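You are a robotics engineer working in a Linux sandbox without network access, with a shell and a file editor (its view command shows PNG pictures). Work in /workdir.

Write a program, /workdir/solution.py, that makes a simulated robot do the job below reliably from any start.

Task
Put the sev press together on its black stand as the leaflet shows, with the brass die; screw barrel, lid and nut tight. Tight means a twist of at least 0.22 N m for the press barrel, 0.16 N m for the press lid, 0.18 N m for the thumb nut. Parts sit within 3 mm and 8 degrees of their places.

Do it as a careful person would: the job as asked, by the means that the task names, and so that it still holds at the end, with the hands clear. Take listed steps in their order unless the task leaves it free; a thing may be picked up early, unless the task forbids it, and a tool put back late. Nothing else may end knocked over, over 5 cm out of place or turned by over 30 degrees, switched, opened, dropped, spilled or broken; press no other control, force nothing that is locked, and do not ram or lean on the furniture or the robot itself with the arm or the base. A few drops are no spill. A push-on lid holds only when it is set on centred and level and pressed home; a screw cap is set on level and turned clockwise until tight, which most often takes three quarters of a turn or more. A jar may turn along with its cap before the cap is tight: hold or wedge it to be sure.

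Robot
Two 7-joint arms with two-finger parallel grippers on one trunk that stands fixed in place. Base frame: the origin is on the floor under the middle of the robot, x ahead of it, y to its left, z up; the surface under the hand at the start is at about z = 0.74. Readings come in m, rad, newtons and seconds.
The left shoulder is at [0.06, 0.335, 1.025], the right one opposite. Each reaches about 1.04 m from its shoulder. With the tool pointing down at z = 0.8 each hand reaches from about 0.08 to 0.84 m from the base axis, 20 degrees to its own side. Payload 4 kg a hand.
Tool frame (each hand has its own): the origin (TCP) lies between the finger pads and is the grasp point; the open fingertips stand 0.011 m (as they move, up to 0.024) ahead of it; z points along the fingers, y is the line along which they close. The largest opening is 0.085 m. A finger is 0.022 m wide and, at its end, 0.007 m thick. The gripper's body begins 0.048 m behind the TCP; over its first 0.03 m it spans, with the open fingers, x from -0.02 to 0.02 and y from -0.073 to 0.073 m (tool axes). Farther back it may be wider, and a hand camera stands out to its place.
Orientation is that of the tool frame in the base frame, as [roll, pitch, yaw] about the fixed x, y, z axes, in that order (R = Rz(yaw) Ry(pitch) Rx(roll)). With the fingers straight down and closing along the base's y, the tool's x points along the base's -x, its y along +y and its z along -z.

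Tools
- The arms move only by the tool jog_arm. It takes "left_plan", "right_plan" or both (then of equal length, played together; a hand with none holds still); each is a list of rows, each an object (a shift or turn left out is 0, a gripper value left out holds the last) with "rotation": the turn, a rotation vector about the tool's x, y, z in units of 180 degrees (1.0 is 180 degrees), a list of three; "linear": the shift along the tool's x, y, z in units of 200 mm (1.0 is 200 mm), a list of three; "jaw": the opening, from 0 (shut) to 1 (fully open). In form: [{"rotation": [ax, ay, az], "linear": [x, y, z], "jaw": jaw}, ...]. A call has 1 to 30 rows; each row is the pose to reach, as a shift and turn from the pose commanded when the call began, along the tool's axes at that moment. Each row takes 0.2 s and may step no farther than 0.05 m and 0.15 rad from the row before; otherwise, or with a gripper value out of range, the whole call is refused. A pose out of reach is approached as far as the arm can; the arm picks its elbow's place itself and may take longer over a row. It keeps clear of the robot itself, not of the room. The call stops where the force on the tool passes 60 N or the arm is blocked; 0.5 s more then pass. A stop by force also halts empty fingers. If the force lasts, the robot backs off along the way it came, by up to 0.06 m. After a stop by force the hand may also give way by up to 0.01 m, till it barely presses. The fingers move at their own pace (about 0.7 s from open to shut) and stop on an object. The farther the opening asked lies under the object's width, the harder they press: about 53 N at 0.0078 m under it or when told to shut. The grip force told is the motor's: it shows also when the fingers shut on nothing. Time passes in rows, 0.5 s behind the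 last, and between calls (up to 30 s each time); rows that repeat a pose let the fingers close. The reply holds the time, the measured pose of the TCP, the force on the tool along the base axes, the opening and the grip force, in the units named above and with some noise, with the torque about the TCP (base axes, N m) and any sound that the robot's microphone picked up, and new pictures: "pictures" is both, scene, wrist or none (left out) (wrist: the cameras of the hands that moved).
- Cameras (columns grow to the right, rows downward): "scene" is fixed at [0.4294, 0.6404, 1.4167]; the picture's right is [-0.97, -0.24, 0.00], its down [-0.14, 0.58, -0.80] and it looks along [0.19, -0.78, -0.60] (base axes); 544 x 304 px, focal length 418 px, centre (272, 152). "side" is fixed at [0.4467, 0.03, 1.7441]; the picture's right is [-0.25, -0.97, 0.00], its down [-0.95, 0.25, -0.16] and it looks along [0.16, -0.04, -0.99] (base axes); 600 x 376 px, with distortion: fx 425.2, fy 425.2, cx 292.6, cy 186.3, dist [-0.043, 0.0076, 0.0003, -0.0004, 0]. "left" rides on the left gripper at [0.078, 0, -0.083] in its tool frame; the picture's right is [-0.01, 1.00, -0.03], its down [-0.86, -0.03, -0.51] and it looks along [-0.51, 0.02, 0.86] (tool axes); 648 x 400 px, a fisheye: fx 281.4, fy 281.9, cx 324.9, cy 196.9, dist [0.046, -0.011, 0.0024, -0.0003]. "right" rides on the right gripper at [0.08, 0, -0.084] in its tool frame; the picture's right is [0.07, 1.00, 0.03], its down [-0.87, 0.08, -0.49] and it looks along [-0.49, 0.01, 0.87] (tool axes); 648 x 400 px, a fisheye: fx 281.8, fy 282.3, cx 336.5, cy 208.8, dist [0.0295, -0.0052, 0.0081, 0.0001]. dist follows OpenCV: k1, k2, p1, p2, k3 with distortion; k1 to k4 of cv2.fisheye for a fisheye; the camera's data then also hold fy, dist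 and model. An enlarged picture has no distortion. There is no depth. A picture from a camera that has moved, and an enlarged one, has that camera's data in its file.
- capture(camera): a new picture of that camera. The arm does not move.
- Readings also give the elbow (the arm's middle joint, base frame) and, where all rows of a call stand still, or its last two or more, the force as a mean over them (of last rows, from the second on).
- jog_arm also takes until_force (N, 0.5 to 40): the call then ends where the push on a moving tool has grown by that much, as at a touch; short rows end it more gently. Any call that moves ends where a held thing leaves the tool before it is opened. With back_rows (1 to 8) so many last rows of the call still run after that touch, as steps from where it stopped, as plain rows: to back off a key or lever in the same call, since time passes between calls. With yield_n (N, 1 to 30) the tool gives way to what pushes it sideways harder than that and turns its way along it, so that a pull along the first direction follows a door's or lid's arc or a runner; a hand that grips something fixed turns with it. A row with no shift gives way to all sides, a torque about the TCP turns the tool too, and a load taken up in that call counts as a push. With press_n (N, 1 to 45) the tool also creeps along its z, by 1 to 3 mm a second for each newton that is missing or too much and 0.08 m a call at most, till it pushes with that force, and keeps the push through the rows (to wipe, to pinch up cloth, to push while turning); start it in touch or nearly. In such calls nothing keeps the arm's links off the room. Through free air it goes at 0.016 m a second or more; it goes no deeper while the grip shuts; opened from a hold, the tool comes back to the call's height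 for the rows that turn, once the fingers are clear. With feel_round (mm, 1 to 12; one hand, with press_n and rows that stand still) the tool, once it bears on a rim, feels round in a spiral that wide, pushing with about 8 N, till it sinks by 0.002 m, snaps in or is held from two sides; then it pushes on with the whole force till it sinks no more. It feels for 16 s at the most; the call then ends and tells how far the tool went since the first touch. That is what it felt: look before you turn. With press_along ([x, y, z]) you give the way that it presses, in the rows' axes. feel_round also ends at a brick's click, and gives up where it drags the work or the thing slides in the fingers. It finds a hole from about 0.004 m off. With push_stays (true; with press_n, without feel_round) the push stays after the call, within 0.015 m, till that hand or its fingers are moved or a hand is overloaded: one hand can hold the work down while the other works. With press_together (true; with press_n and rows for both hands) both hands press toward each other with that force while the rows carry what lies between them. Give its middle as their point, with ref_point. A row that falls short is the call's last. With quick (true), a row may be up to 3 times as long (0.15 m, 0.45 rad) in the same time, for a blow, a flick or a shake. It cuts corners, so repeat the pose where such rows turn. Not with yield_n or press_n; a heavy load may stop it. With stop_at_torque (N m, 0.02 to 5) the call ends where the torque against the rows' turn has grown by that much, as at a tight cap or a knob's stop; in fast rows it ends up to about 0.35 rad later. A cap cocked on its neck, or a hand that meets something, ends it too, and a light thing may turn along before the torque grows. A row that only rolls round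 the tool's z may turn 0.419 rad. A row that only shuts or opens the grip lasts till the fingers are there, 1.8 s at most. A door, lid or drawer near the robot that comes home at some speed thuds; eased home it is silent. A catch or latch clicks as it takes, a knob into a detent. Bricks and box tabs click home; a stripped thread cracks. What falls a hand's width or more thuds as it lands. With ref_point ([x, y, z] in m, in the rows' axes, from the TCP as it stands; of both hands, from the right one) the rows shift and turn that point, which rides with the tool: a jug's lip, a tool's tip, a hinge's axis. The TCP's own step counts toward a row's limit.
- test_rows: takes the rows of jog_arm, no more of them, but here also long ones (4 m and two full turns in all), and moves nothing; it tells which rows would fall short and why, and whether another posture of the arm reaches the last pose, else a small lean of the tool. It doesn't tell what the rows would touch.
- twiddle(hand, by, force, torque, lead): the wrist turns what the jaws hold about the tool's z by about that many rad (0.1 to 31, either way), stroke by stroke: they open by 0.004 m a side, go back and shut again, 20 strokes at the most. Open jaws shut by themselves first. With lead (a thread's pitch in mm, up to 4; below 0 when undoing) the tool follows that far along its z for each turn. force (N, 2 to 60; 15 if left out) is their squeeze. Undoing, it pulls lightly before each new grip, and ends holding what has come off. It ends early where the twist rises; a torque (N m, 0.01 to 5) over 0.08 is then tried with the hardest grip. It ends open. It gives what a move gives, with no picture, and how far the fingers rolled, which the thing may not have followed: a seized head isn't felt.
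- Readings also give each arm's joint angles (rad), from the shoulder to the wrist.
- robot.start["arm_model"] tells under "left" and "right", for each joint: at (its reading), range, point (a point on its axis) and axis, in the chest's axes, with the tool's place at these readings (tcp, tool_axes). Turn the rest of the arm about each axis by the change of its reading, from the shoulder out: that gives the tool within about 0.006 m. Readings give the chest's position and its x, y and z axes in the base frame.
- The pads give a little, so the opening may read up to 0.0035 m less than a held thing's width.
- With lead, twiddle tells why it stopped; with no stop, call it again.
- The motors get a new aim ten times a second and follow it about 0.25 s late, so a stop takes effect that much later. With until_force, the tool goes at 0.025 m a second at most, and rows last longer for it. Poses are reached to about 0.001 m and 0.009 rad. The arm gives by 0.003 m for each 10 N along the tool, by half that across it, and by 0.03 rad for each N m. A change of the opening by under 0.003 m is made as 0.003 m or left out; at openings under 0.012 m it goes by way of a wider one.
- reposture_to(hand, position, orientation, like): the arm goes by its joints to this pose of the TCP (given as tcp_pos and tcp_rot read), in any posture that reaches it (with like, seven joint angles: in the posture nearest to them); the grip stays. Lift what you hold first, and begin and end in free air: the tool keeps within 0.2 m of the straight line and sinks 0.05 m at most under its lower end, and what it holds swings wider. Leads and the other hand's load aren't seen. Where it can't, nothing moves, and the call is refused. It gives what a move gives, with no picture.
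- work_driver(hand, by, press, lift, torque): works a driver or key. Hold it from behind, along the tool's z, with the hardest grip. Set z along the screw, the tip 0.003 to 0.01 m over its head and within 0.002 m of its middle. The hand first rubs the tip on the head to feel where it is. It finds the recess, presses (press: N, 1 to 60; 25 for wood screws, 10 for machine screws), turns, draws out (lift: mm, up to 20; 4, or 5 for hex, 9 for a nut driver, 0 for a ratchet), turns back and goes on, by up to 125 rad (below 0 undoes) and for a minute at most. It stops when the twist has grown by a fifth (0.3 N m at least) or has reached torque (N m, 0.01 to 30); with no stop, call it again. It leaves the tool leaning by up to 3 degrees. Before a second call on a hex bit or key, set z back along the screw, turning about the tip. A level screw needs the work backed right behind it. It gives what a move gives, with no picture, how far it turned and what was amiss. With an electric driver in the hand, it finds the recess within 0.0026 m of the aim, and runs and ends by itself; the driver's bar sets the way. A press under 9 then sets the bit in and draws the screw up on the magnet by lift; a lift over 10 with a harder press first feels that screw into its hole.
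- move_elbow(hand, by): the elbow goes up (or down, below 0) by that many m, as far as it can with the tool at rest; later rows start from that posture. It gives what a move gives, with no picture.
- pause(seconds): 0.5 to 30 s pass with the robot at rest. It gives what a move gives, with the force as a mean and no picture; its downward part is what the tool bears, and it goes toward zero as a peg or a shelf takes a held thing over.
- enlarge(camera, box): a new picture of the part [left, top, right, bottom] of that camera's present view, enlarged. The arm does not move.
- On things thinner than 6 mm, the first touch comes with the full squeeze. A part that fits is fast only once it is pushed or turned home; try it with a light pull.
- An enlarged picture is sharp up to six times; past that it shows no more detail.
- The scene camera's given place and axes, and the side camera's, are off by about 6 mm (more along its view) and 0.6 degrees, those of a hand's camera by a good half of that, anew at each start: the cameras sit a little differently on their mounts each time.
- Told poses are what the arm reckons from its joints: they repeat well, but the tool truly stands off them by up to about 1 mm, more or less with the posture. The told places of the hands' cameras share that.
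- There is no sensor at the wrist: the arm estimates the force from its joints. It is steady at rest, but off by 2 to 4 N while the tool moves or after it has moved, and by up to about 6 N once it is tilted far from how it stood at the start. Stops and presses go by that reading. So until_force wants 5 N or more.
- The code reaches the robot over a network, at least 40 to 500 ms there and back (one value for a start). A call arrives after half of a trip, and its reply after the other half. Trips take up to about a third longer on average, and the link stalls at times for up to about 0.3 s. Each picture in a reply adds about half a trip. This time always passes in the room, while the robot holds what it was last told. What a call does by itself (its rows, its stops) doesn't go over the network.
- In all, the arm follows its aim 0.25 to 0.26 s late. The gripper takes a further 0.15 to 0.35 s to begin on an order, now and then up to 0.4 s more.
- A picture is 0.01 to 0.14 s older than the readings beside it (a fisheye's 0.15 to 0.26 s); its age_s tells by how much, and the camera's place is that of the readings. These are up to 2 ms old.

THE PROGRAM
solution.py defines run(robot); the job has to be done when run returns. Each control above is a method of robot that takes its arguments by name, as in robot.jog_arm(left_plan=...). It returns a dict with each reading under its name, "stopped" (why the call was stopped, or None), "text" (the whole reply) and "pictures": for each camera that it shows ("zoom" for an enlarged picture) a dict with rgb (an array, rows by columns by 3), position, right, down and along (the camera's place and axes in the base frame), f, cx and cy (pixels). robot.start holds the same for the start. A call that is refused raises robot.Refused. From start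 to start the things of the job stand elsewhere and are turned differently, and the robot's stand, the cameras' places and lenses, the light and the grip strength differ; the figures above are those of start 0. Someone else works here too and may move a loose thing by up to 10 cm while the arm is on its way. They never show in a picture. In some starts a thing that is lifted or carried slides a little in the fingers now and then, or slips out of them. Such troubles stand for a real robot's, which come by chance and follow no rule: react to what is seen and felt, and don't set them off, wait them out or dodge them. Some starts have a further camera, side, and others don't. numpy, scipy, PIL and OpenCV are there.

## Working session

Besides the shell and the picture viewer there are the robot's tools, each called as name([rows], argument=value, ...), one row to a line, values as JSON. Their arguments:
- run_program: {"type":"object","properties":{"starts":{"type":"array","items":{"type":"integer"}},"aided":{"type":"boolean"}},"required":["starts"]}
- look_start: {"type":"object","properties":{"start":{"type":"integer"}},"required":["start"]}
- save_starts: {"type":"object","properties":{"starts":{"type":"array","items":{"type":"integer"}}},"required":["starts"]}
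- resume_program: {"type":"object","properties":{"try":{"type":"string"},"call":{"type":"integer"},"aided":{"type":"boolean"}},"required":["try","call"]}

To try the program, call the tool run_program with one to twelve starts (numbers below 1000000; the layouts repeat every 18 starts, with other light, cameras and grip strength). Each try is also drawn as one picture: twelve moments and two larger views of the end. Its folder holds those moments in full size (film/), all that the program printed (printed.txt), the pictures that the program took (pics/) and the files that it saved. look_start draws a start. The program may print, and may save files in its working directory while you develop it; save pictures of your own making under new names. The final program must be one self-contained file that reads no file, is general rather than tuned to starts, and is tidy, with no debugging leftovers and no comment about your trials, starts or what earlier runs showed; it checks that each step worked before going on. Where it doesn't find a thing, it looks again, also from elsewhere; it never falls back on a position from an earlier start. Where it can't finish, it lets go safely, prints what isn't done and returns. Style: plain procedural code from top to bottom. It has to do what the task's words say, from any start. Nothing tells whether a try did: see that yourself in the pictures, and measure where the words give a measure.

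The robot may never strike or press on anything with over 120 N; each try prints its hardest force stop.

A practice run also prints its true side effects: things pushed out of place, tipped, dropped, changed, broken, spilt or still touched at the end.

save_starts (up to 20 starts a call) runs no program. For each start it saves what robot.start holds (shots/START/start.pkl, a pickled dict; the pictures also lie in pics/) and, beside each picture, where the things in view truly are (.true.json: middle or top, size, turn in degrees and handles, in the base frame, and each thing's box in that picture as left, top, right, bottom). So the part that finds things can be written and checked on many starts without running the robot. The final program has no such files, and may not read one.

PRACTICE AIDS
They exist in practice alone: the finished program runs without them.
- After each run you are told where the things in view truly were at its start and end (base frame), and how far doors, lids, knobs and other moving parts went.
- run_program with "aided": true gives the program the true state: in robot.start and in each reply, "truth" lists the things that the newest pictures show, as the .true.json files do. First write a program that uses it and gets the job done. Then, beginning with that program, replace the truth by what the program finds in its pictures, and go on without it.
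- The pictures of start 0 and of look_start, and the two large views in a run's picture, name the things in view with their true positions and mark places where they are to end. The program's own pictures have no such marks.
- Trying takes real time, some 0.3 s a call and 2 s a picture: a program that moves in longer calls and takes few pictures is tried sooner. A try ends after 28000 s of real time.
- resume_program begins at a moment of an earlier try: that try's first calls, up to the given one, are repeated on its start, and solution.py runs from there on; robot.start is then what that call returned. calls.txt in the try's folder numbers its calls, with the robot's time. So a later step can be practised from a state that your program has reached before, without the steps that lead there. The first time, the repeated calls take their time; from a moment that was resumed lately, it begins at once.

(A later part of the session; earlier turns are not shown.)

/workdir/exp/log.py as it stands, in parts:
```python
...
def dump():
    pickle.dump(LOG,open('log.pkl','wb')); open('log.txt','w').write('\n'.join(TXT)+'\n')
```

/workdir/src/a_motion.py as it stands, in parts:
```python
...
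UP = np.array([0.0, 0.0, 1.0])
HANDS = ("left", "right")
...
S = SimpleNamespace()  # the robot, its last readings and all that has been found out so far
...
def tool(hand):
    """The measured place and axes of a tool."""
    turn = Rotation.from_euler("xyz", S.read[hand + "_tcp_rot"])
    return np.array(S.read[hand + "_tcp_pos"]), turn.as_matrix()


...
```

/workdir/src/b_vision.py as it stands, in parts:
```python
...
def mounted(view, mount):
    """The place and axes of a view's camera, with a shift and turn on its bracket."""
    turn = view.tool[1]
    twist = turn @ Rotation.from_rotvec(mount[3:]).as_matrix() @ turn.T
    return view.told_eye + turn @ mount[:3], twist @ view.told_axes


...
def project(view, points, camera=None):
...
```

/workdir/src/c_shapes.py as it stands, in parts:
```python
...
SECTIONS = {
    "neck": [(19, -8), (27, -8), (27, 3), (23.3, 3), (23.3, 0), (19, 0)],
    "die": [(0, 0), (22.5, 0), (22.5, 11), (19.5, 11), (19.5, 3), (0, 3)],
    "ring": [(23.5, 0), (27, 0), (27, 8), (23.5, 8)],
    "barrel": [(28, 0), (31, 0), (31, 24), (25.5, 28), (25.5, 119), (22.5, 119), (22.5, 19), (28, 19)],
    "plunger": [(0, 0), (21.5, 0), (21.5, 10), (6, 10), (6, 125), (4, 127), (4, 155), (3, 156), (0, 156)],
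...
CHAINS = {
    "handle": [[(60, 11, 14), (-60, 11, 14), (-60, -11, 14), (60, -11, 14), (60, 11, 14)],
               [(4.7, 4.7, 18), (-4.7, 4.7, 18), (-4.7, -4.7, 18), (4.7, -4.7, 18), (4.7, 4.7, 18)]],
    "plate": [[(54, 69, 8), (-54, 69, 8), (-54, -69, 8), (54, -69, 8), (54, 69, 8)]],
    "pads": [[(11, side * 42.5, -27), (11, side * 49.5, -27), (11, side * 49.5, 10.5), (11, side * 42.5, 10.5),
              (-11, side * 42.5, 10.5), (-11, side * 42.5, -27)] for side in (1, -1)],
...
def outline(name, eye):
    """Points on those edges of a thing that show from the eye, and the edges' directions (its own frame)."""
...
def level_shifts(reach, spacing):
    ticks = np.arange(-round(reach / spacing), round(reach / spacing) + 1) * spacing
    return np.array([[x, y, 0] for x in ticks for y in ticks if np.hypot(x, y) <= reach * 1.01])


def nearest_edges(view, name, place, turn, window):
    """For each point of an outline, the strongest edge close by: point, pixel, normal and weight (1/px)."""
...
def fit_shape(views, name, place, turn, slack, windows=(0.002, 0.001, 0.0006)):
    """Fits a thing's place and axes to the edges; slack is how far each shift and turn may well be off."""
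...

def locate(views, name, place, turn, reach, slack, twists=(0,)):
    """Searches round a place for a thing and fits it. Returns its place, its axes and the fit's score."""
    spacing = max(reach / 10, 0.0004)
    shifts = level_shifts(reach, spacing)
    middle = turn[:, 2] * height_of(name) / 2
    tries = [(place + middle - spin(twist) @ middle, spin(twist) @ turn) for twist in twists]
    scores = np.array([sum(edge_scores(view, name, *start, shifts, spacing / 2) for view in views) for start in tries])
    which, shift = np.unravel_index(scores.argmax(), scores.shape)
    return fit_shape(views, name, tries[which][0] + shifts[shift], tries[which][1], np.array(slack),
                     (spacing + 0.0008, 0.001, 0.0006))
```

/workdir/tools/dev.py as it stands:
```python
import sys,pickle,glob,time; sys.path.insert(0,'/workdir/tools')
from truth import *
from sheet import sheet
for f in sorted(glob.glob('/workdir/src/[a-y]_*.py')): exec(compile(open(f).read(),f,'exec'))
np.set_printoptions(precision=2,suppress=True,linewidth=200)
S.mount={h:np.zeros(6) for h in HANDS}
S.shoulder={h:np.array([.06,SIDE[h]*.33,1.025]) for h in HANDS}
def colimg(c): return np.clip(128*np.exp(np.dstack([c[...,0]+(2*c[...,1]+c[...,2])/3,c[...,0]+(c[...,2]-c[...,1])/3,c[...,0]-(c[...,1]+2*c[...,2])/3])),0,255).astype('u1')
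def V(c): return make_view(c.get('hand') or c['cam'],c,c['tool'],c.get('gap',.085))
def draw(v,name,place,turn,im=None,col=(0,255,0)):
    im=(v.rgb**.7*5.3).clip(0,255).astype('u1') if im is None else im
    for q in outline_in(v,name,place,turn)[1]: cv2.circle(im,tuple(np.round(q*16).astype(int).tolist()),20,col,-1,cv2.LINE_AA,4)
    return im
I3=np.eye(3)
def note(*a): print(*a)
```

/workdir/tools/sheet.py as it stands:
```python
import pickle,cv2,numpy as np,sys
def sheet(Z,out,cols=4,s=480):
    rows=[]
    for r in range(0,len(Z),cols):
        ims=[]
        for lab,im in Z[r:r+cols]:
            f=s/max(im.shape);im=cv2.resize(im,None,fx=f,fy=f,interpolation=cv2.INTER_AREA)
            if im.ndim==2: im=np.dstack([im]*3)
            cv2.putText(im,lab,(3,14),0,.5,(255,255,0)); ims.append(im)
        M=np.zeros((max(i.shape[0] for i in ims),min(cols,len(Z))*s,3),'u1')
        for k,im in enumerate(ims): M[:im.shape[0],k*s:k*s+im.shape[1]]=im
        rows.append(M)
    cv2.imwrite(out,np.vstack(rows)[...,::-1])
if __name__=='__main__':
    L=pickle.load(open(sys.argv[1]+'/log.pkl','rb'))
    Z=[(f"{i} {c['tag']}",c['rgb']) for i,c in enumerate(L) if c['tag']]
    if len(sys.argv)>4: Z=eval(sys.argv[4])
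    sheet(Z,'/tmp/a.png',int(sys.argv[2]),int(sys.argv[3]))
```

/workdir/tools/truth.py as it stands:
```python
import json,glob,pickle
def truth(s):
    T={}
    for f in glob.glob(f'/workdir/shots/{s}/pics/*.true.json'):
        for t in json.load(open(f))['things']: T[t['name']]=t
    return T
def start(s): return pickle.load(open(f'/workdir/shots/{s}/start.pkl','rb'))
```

View /tmp/a.png

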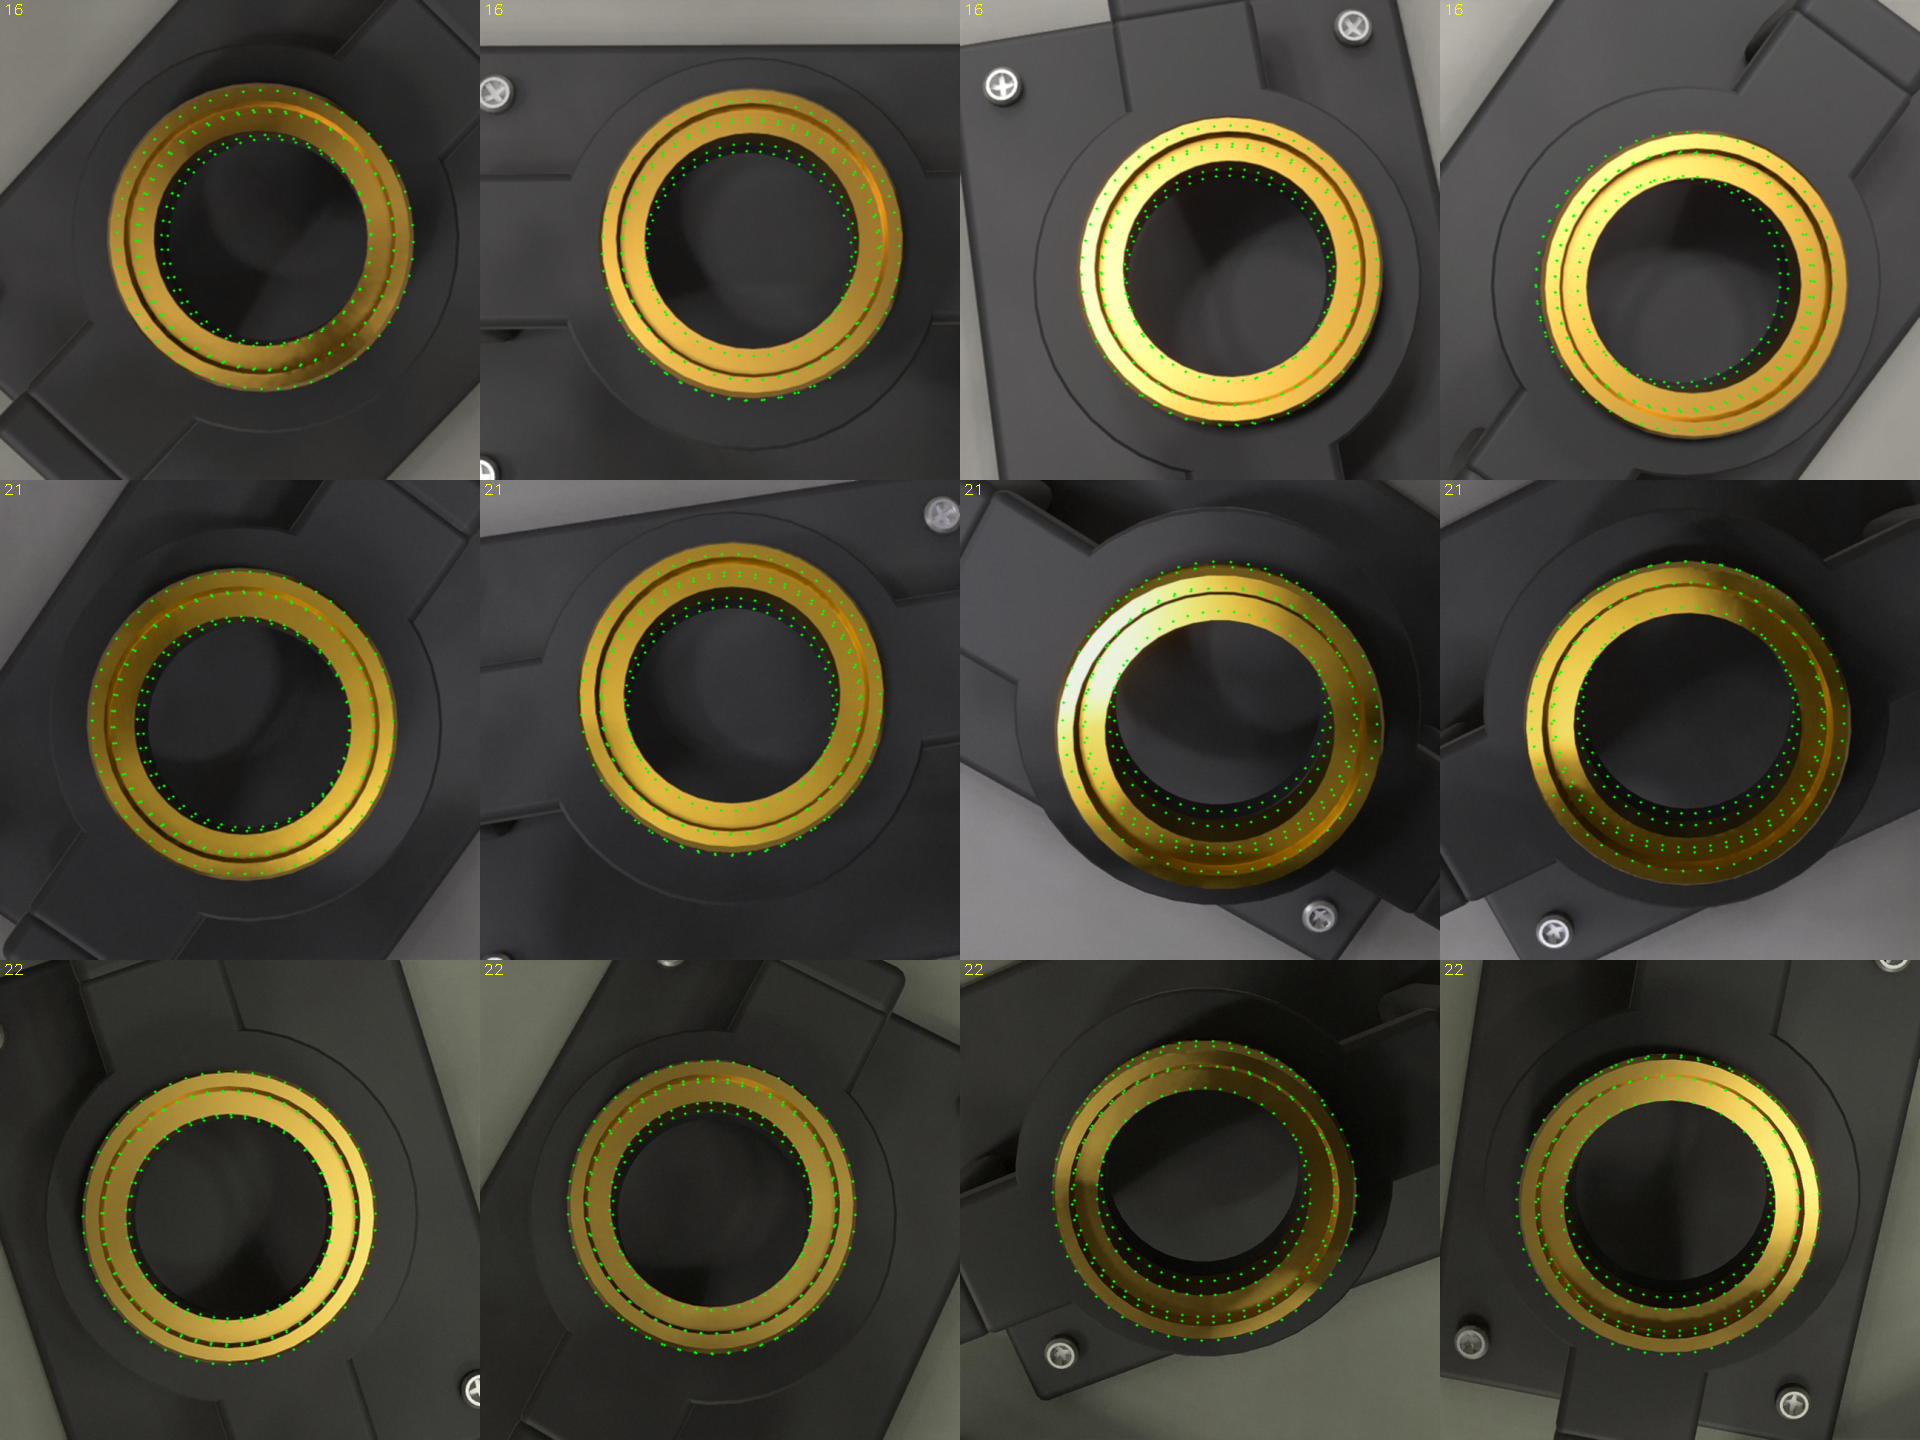

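```bash
cd /workdir && python3 - <<'E'
p='/workdir/src/c_shapes.py'; s=open(p).read()
s=s.replace('"neck": [(19, -8), (27, -8), (27, 3), (23.3, 3), (23.3, 0), (19, 0)],','"neck": [(19, 0), (26.4, 3)],')
s=s.replace("slack, twists=(0,)):","slack, twists=(0,), depth=0.0):")
s=s.replace("""    shifts = level_shifts(reach, spacing)
""","""    sight = (views[0].eye - place) / np.linalg.norm(views[0].eye - place)
    shifts = np.vstack([level_shifts(reach, spacing) + sight * rise for rise in np.arange(-depth, depth + 1e-6, 0.004)])
""")
s=s.replace("10.5),","11),").replace("-27)","-26.5)")
open(p,'w').write(s)
E
cat >> src/e_find.py <<'E'


def fit_mount(pad_view, neck_views, neck):
    """How a camera really sits on its hand, and where the neck is for that arm."""
    still = [0.004, 0.004, 0.01, 0.003, 0.003, 0.003]
    fit = locate([pad_view], "pads", *pad_view.tool, 0.012, still, depth=0.02)
    found = [(pad_view, nearest_edges(pad_view, "pads", *fit[:2], 0.0006))] if fit[2] > 0.4 else []
    for view in neck_views:
        fit = locate([view], "neck", neck, np.eye(3), 0.014, still, depth=0.024)
        if fit[2] > 0.6:
            found.append((view, nearest_edges(view, "neck", *fit[:2], 0.0006)))
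    if len(found) < 4:
        return None
    slack = np.array([0.004, 0.003, 0.006, 0.006, 0.006, 0.006])

    def misfit(values):
        out = [values[:6]]
        for view, (own, pixels, normals, weights) in found:
            points = view.tool[0] + own @ view.tool[1].T if view is pad_view else neck + values[6:] / 1000 + own
            off = project(view, points, mounted(view, values[:6] * slack)) - pixels
            out.append((off * normals).sum(1) * weights * (0.5 if view is pad_view else 0.25))
        return np.concatenate(out)

    values = least_squares(misfit, np.zeros(9), loss="soft_l1").x
    return values[:6] * slack, neck + values[6:] / 1000
E
cat > /tmp/t3.py <<'E'
exec(open('tools/dev.py').read())
D0={(s,h):(m,P) for s,h,m,P in pickle.load(open('/tmp/cal0.pkl','rb'))}; D={}; R=[]
for s in (12,13,14,15,16,17,20,21,22,23):
    L=pickle.load(open(f'runs/019_start{s}/log.pkl','rb')); S.table=.74; S.mount={h:np.zeros(6) for h in HANDS}
    tz=truth(s)['press lid']['foot_top_z'][0]
    for h in HANDS:
        N=[V(c) for c in L if c['tag']=='neck' and c['hand']==h]; F=[V(c) for c in L if c['tag']=='finger' and c['hand']==h][0]
        t=time.time(); m,P=fit_mount(F,N[:6],D0[s,h][1]+[.004,-.005,.008]); t=time.time()-t
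        S.mount[h]=m
        for v in N+[F]: v.eye,v.axes=mounted(v,m)
        E=np.array([fit_shape([v],'neck',P,I3,np.array([.002,.002,.003,1e-4,1e-4,1e-4]))[0]-P for v in N])*1e3
        o,u,n,w=nearest_edges(F,'pads',*F.tool,.0006); r=((project(F,F.tool[0]+o@F.tool[1].T)-u)*n).sum(1)
        print(s,h[0],m*1e3,(P-UP*(tz+.079))*1e3,E[:6].std(0)[:2],E[:6,2].mean().round(2),E[6:].mean(0) if len(E)>6 else '',len(o),np.median(abs(r)).round(2),round(t,1))
        D[s,h]=(m,P)
pickle.dump(D,open('/tmp/cal1.pkl','wb'))
E
python3 /tmp/t3.py
```

```text
12 l [ 3.04  0.2   1.85 -2.19  4.59 -8.33] [647.08 112.36  -0.43] [0.17 0.28] 0.06  45 0.22 0.4
12 r [-4.55 -0.3  -1.08  3.63 -0.86 -3.44] [646.15 111.24   1.03] [0.2  0.39] -1.25  72 1.43 0.3
13 l [ 3.81  0.66 -2.43 -8.67 -5.22 -3.6 ] [672.33  83.09  -0.56] [0.28 0.32] -0.57 [ 0.07  0.01 -0.02] 52 0.34 0.4
13 r [ 0.64  1.16  1.68 -2.39 -4.51  0.45] [672.93  82.19   1.03] [0.27 0.75] -1.92 [ 0.   -0.18 -1.17] 40 0.47 0.4
14 l [-1.25  0.2   2.06 12.01  1.33 -2.69] [664.16 -46.95  -0.84] [0.13 0.12] -0.54 [-0.39 -0.19  0.14] 37 1.66 0.4
14 r [ 1.42 -0.44 -1.15 -5.35  0.37  1.04] [663.84 -46.95  -1.19] [0.07 0.2 ] -0.44 [-0.1  -0.09  0.49] 62 0.52 0.4
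15 l [  5.24  -1.04  -3.75  12.46 -12.07   1.3 ] [673.25 -16.84  -0.96] [0.22 0.14] -0.7  44 0.79 0.4
15 r [ -1.14  -4.11   2.44  -3.87  -3.7  -10.32] [673.8  -15.75  -2.29] [0.15 0.15] 0.64  57 1.23 0.4
16 l [ 2.97  2.36 -0.67 -2.23  1.4  -0.25] [634.99  58.5    0.19] [0.24 0.18] -0.43  43 0.44 0.4
16 r [-0.38 -1.17  4.2   3.62  4.16 -1.81] [634.26  57.82  -0.87] [0.37 0.29] -1.07  25 0.38 0.4
17 l [ 0.7   0.52 -3.46 -6.25  2.88 -5.14] [661.12 132.09  -1.27] [0.1  0.14] -0.37 [-0.15  0.38  0.33] 71 0.42 0.4
17 r [ 4.29 -3.56 -2.21 -3.42 -1.73  7.72] [661.52 131.27  -3.17] [0.52 0.33] 0.68 [0.44 0.88 2.31] 50 1.63 0.4
20 l [ 0.04  1.16  2.68 -1.05 -4.23 -6.15] [678.95  31.91  -1.31] [0.18 0.16] -0.81 [-0.33  0.22 -0.1 ] 43 0.22 0.4
20 r [-1.72  0.74  1.68 -5.11 -3.22 -4.75] [678.71  30.68  -1.12] [0.08 0.15] -0.3 [-0.34 -0.06  0.41] 64 0.38 0.4
21 l [ 10.29  -0.12 -11.46   6.08  -7.41   1.02] [666.59   4.6   -2.11] [0.37 0.11] -0.47 [0.68 0.14 0.36] 80 0.97 0.4
21 r [ 1.72 -1.07 -1.28  1.76 -3.05 -5.32] [666.54   5.43  -1.68] [0.38 0.28] -0.58 [-0.22 -0.29  0.4 ] 57 1.26 0.4
22 l [ 3.2  -0.5   0.8   2.53  3.7  -7.76] [628.17  96.26  -1.02] [0.07 0.11] 0.15 [-0.46  0.44 -0.27] 43 0.23 0.4
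22 r [-3.03 -0.75  3.34 -2.38 -7.26  3.93] [628.35  96.41  -1.18] [0.18 0.25] -1.09 [-0.03  0.16 -0.19] 44 0.8 0.4
23 l [-1.88 -1.26  2.06 -2.59 -3.61 -1.89] [694.17  -9.35  -2.46] [0.19 0.11] -0.3 [0.02 0.05 0.43] 73 1.87 0.4
23 r [ 1.4   0.1  -0.06  7.04 -1.45 -4.19] [694.27  -9.48  -0.4 ] [0.19 0.25] -0.77 [ 0.01 -0.33 -0.  ] 50 0.78 0.4
```

```bash
cd /workdir && python3 - <<'E'
p='/workdir/src/e_find.py'; s=open(p).read()
s=s.replace("""    fit = locate([pad_view]""","""    pad_view.clear[:] = 1
    fit = locate([pad_view]""")
open(p,'w').write(s)
E
python3 /tmp/t3.py
cat > /tmp/t2.py <<'E'
exec(open('tools/dev.py').read())
D=pickle.load(open('/tmp/cal1.pkl','rb'))
Z=[]
for s,h in ((17,'right'),(21,'left'),(14,'left'),(15,'right')):
    S.mount[h],P=D[s,h]
    v=[V(c) for c in pickle.load(open(f'runs/019_start{s}/log.pkl','rb')) if c['tag']=='finger' and c['hand']==h][0]; v.clear[:]=1
    Z.append((f'{s}',draw(v,'pads',*v.tool)[200:500]))
sheet(Z,'/tmp/a.png',2,950)
E
python3 /tmp/t2.py
```

```text
12 l [ 3.47  0.27  2.25 -2.1   2.56 -7.94] [647.08 112.35  -0.5 ] [0.19 0.29] -0.05  140 0.87 0.5
12 r [-3.14  0.03  0.43  3.98 -7.95 -1.82] [646.14 111.15   0.6 ] [0.21 0.53] -1.73  140 0.95 0.4
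13 l [ 2.74  1.27 -2.42 -6.03 -1.59 -4.18] [672.36  83.09  -0.85] [0.3  0.36] -0.63 [-0.27 -0.05 -0.19] 140 0.82 0.4
13 r [  1.29   1.63   4.53  -1.58 -11.29   2.3 ] [672.93  82.19  -0.71] [0.39 0.97] -2.5 [ 0.34 -0.13 -1.65] 140 1.17 0.4
14 l [-0.33 -0.98  4.92  6.96 -6.01 -2.28] [664.09 -46.97  -2.23] [0.44 0.35] -1.41 [ 0.24 -0.11 -0.61] 138 1.65 0.4
14 r [ 2.94 -0.39  1.49 -5.11 -8.25  0.68] [663.86 -46.98  -2.06] [0.33 0.45] -1.37 [ 0.44  0.16 -0.29] 140 1.61 0.4
15 l [  4.97  -1.6   -1.27  10.22 -14.82   1.3 ] [673.23 -16.82  -2.3 ] [0.45 0.4 ] -1.6  140 1.55 0.4
15 r [-1.29 -4.43  2.7  -5.86 -3.52 -9.  ] [673.81 -15.78  -2.48] [0.16 0.19] 0.51  135 0.89 0.4
16 l [ 3.24  2.96  0.48 -0.26 -1.18  0.63] [634.97  58.47  -0.18] [0.32 0.29] -0.93  140 0.96 0.4
16 r [-0.68 -1.51  4.05  1.95  5.47 -1.35] [634.27  57.81  -0.9 ] [0.38 0.27] -1.0  140 0.77 0.4
17 l [ 0.51  0.99 -3.28 -4.22  3.31 -5.28] [661.13 132.08  -1.39] [0.12 0.15] -0.42 [-0.23  0.27  0.21] 140 0.89 0.4
17 r [ 3.47 -4.44  0.45 -6.09 -2.73  6.59] [661.53 131.27  -5.55] [0.2 0.4] -0.94 [0.12 0.84 0.42] 137 0.99 0.4
20 l [  0.86   1.46   5.53   0.1  -11.16  -5.9 ] [678.98  31.89  -2.62] [0.38 0.33] -1.46 [-0.02 -0.03 -0.95] 140 0.96 0.4
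20 r [-1.01  0.7   3.9  -3.79 -8.58 -7.06] [678.58  30.82  -2.54] [0.35 0.34] -0.62 [0.09 0.05 0.19] 137 1.13 0.4
21 l [  8.85   0.27 -12.36   7.85  -1.29   0.44] [666.61   4.58  -2.09] [0.28 0.13] -0.24 [0.21 0.27 0.53] 140 0.72 0.4
21 r [  2.97  -1.53   2.2    0.32 -12.41  -5.55] [666.45   5.54  -3.16] [0.77 0.35] -1.78 [ 0.31  0.05 -0.52] 140 1.55 0.4
22 l [ 4.15 -0.43  1.81  2.36 -0.98 -6.92] [628.16  96.25  -1.22] [0.15 0.16] -1.37 [-0.17  0.31 -0.58] 140 0.84 0.4
22 r [-3.79 -0.8   2.69 -2.85 -3.75  4.52] [628.41  96.43  -1.03] [0.16 0.18] -0.86 [-0.26  0.01  0.01] 140 0.75 0.4
23 l [-2.09 -1.3   3.62 -3.   -5.2  -1.4 ] [694.14  -9.34  -3.53] [0.41 0.26] -0.72 [0.09 0.03 0.05] 140 1.42 0.4
23 r [ 0.58 -0.73  0.34  3.41  0.86 -3.78] [694.32  -9.5   -0.9 ] [0.22 0.34] -0.94 [-0.3  -0.18 -0.19] 140 0.7 0.4
```

View /tmp/a.png

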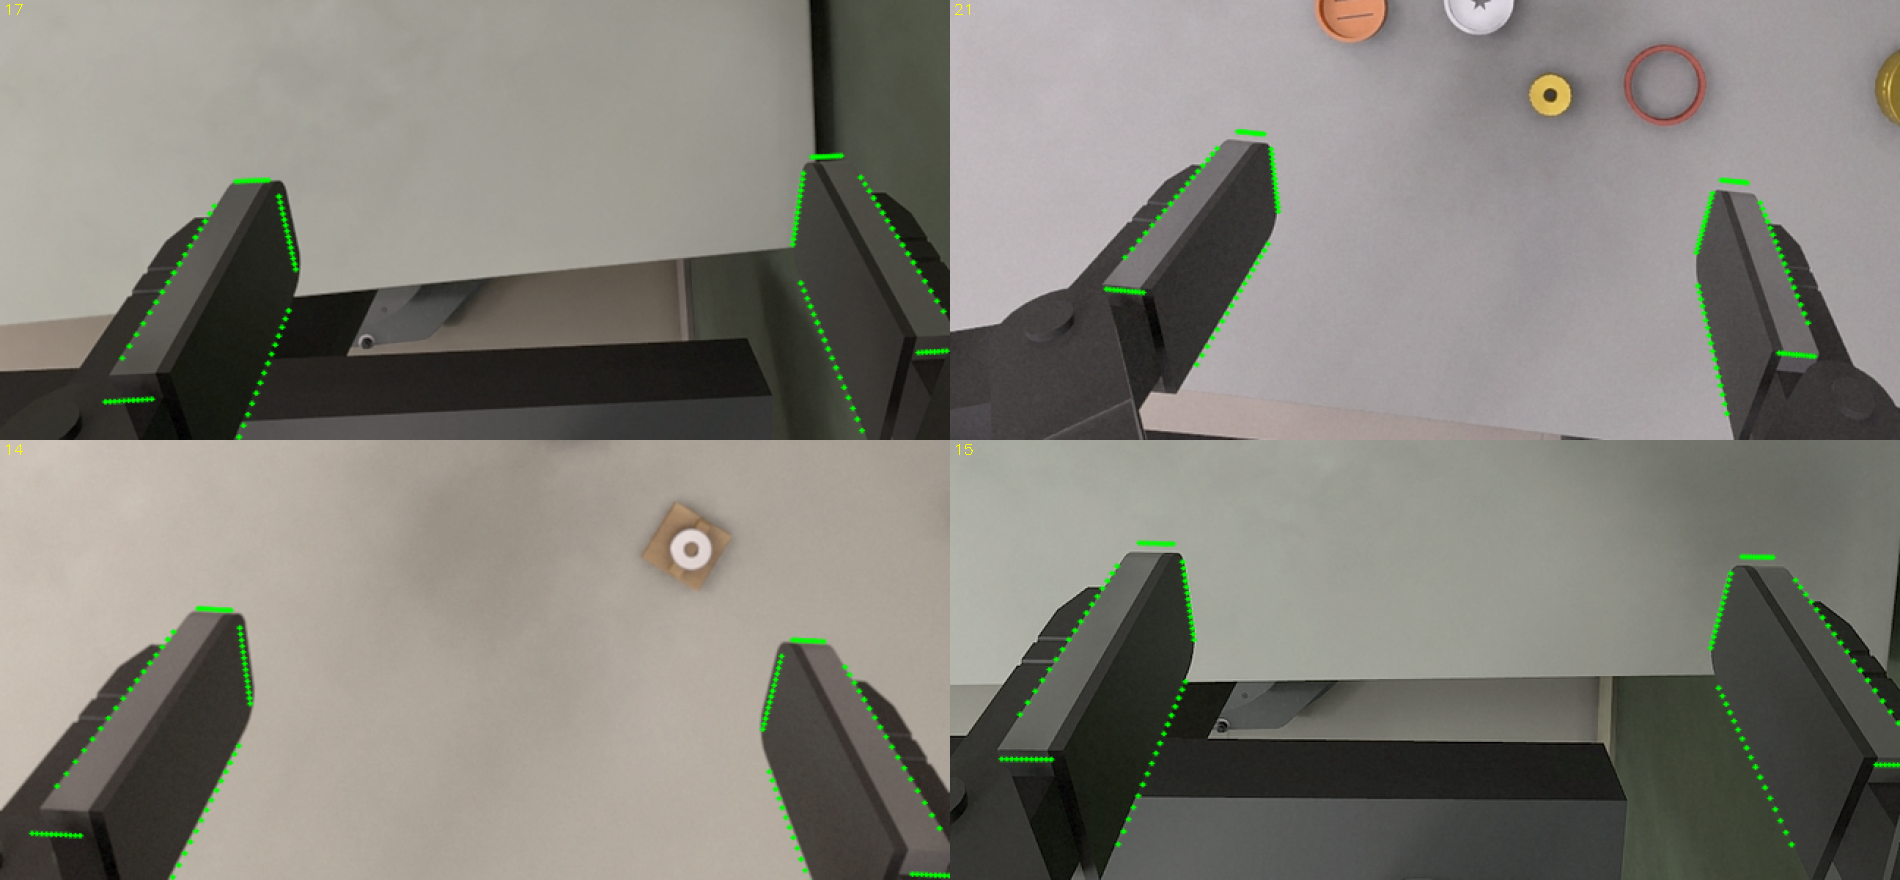

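```bash
cd /workdir && cat > /tmp/t4.py <<'E'
exec(open('tools/dev.py').read())
from scipy.sparse import lil_matrix
D0=pickle.load(open('/tmp/cal1.pkl','rb'))
def setg(g):
    y0,y1,e,b,cx,cz,w,r0,r1,h1=g
    CHAINS['pads']=[c for s in (1,-1) for c in ([(w,s*y0,b),(w,s*y1,b),(w,s*y1,e)],[(cx,s*y0,cz),(cx,s*y1,cz)],[(w,s*y0,e),(-w,s*y0,e),(-w,s*y0,b)])]
    SECTIONS['neck']=[(r0,0),(r1,h1)]
g=np.array([42.6,50,11.2,-26,10.1,10.3,11,19,26.4,3])
data=[]
for s in (12,13,14,15,16,17,20,21,22,23):
    L=pickle.load(open(f'runs/019_start{s}/log.pkl','rb')); tz=truth(s)['press lid']['foot_top_z'][0]
    for h in HANDS: data.append((s,h,tz,[V(c) for c in L if c['tag']=='finger' and c['hand']==h][0],[V(c) for c in L if c['tag']=='neck' and c['hand']==h]))
for it in range(3):
    setg(g); A=np.zeros((10,10)); B=np.zeros(10)
    for s,h,tz,F,N in data:
        for v in N+[F]: v.eye,v.axes=mounted(v,np.zeros(6))
        m,P=fit_mount(F,N,D0[s,h][1])
        for v in N+[F]: v.eye,v.axes=mounted(v,m)
        ob=[(F,'pads',nearest_edges(F,'pads',*F.tool,.0008))]+[(v,'neck',nearest_edges(v,'neck',fit_shape([v],'neck',P,I3,np.array([.002,.002,.003,1e-4,1e-4,1e-4]))[0],I3,.0006)) for v in N]
        ob=[o for o in ob if len(o[2][0])==len(outline(o[1],UP)[0])]
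        def res(x):
            setg(g+x[9:]); O={n:outline(n,UP)[0] for n in('pads','neck')}; setg(g)
            return np.concatenate([((project(v,v.tool[0]+O[n]@v.tool[1].T if n=='pads' else P+x[6:9]*1e-3+O[n],mounted(v,m+x[:6]*1e-3))-u)*nr).sum(1)*w*(.5 if n=='pads' else .25) for v,n,(o,u,nr,w) in ob]+[(m*1e3+x[:6])/[4,3,6,6,6,6],[((P[2]-tz-.079)*1e3+x[8])/.6]])
        r=res(np.zeros(19)); J=np.array([(res(e*1e-5)-r)/1e-5 for e in np.eye(19)]).T; w=(1+r**2*4)**-.5; J*=w[:,None]; r2=r*w
        Q=np.linalg.qr(J[:,:9])[0]; Jg=J[:,9:]-Q@(Q.T@J[:,9:]); A+=Jg.T@Jg; B+=Jg.T@r2
        if it==2:
            for v in N+[F]: v.eye,v.axes=mounted(v,np.zeros(6))
            m6,P6=fit_mount(F,N[:6],D0[s,h][1])
            print(s,h[0],m*1e3,(P-UP*(tz+.079))*1e3,np.median(abs(r[:140])).round(2),np.median(abs(r[140:])).round(2),(m6-m)*1e3,(P6-P)*1e3)
    g=g-np.linalg.solve(A+np.eye(10)*3,B); print(g)
E
python3 /tmp/t4.py
```

```text
bash:  3210 Killed                     python3 /tmp/t4.py
```

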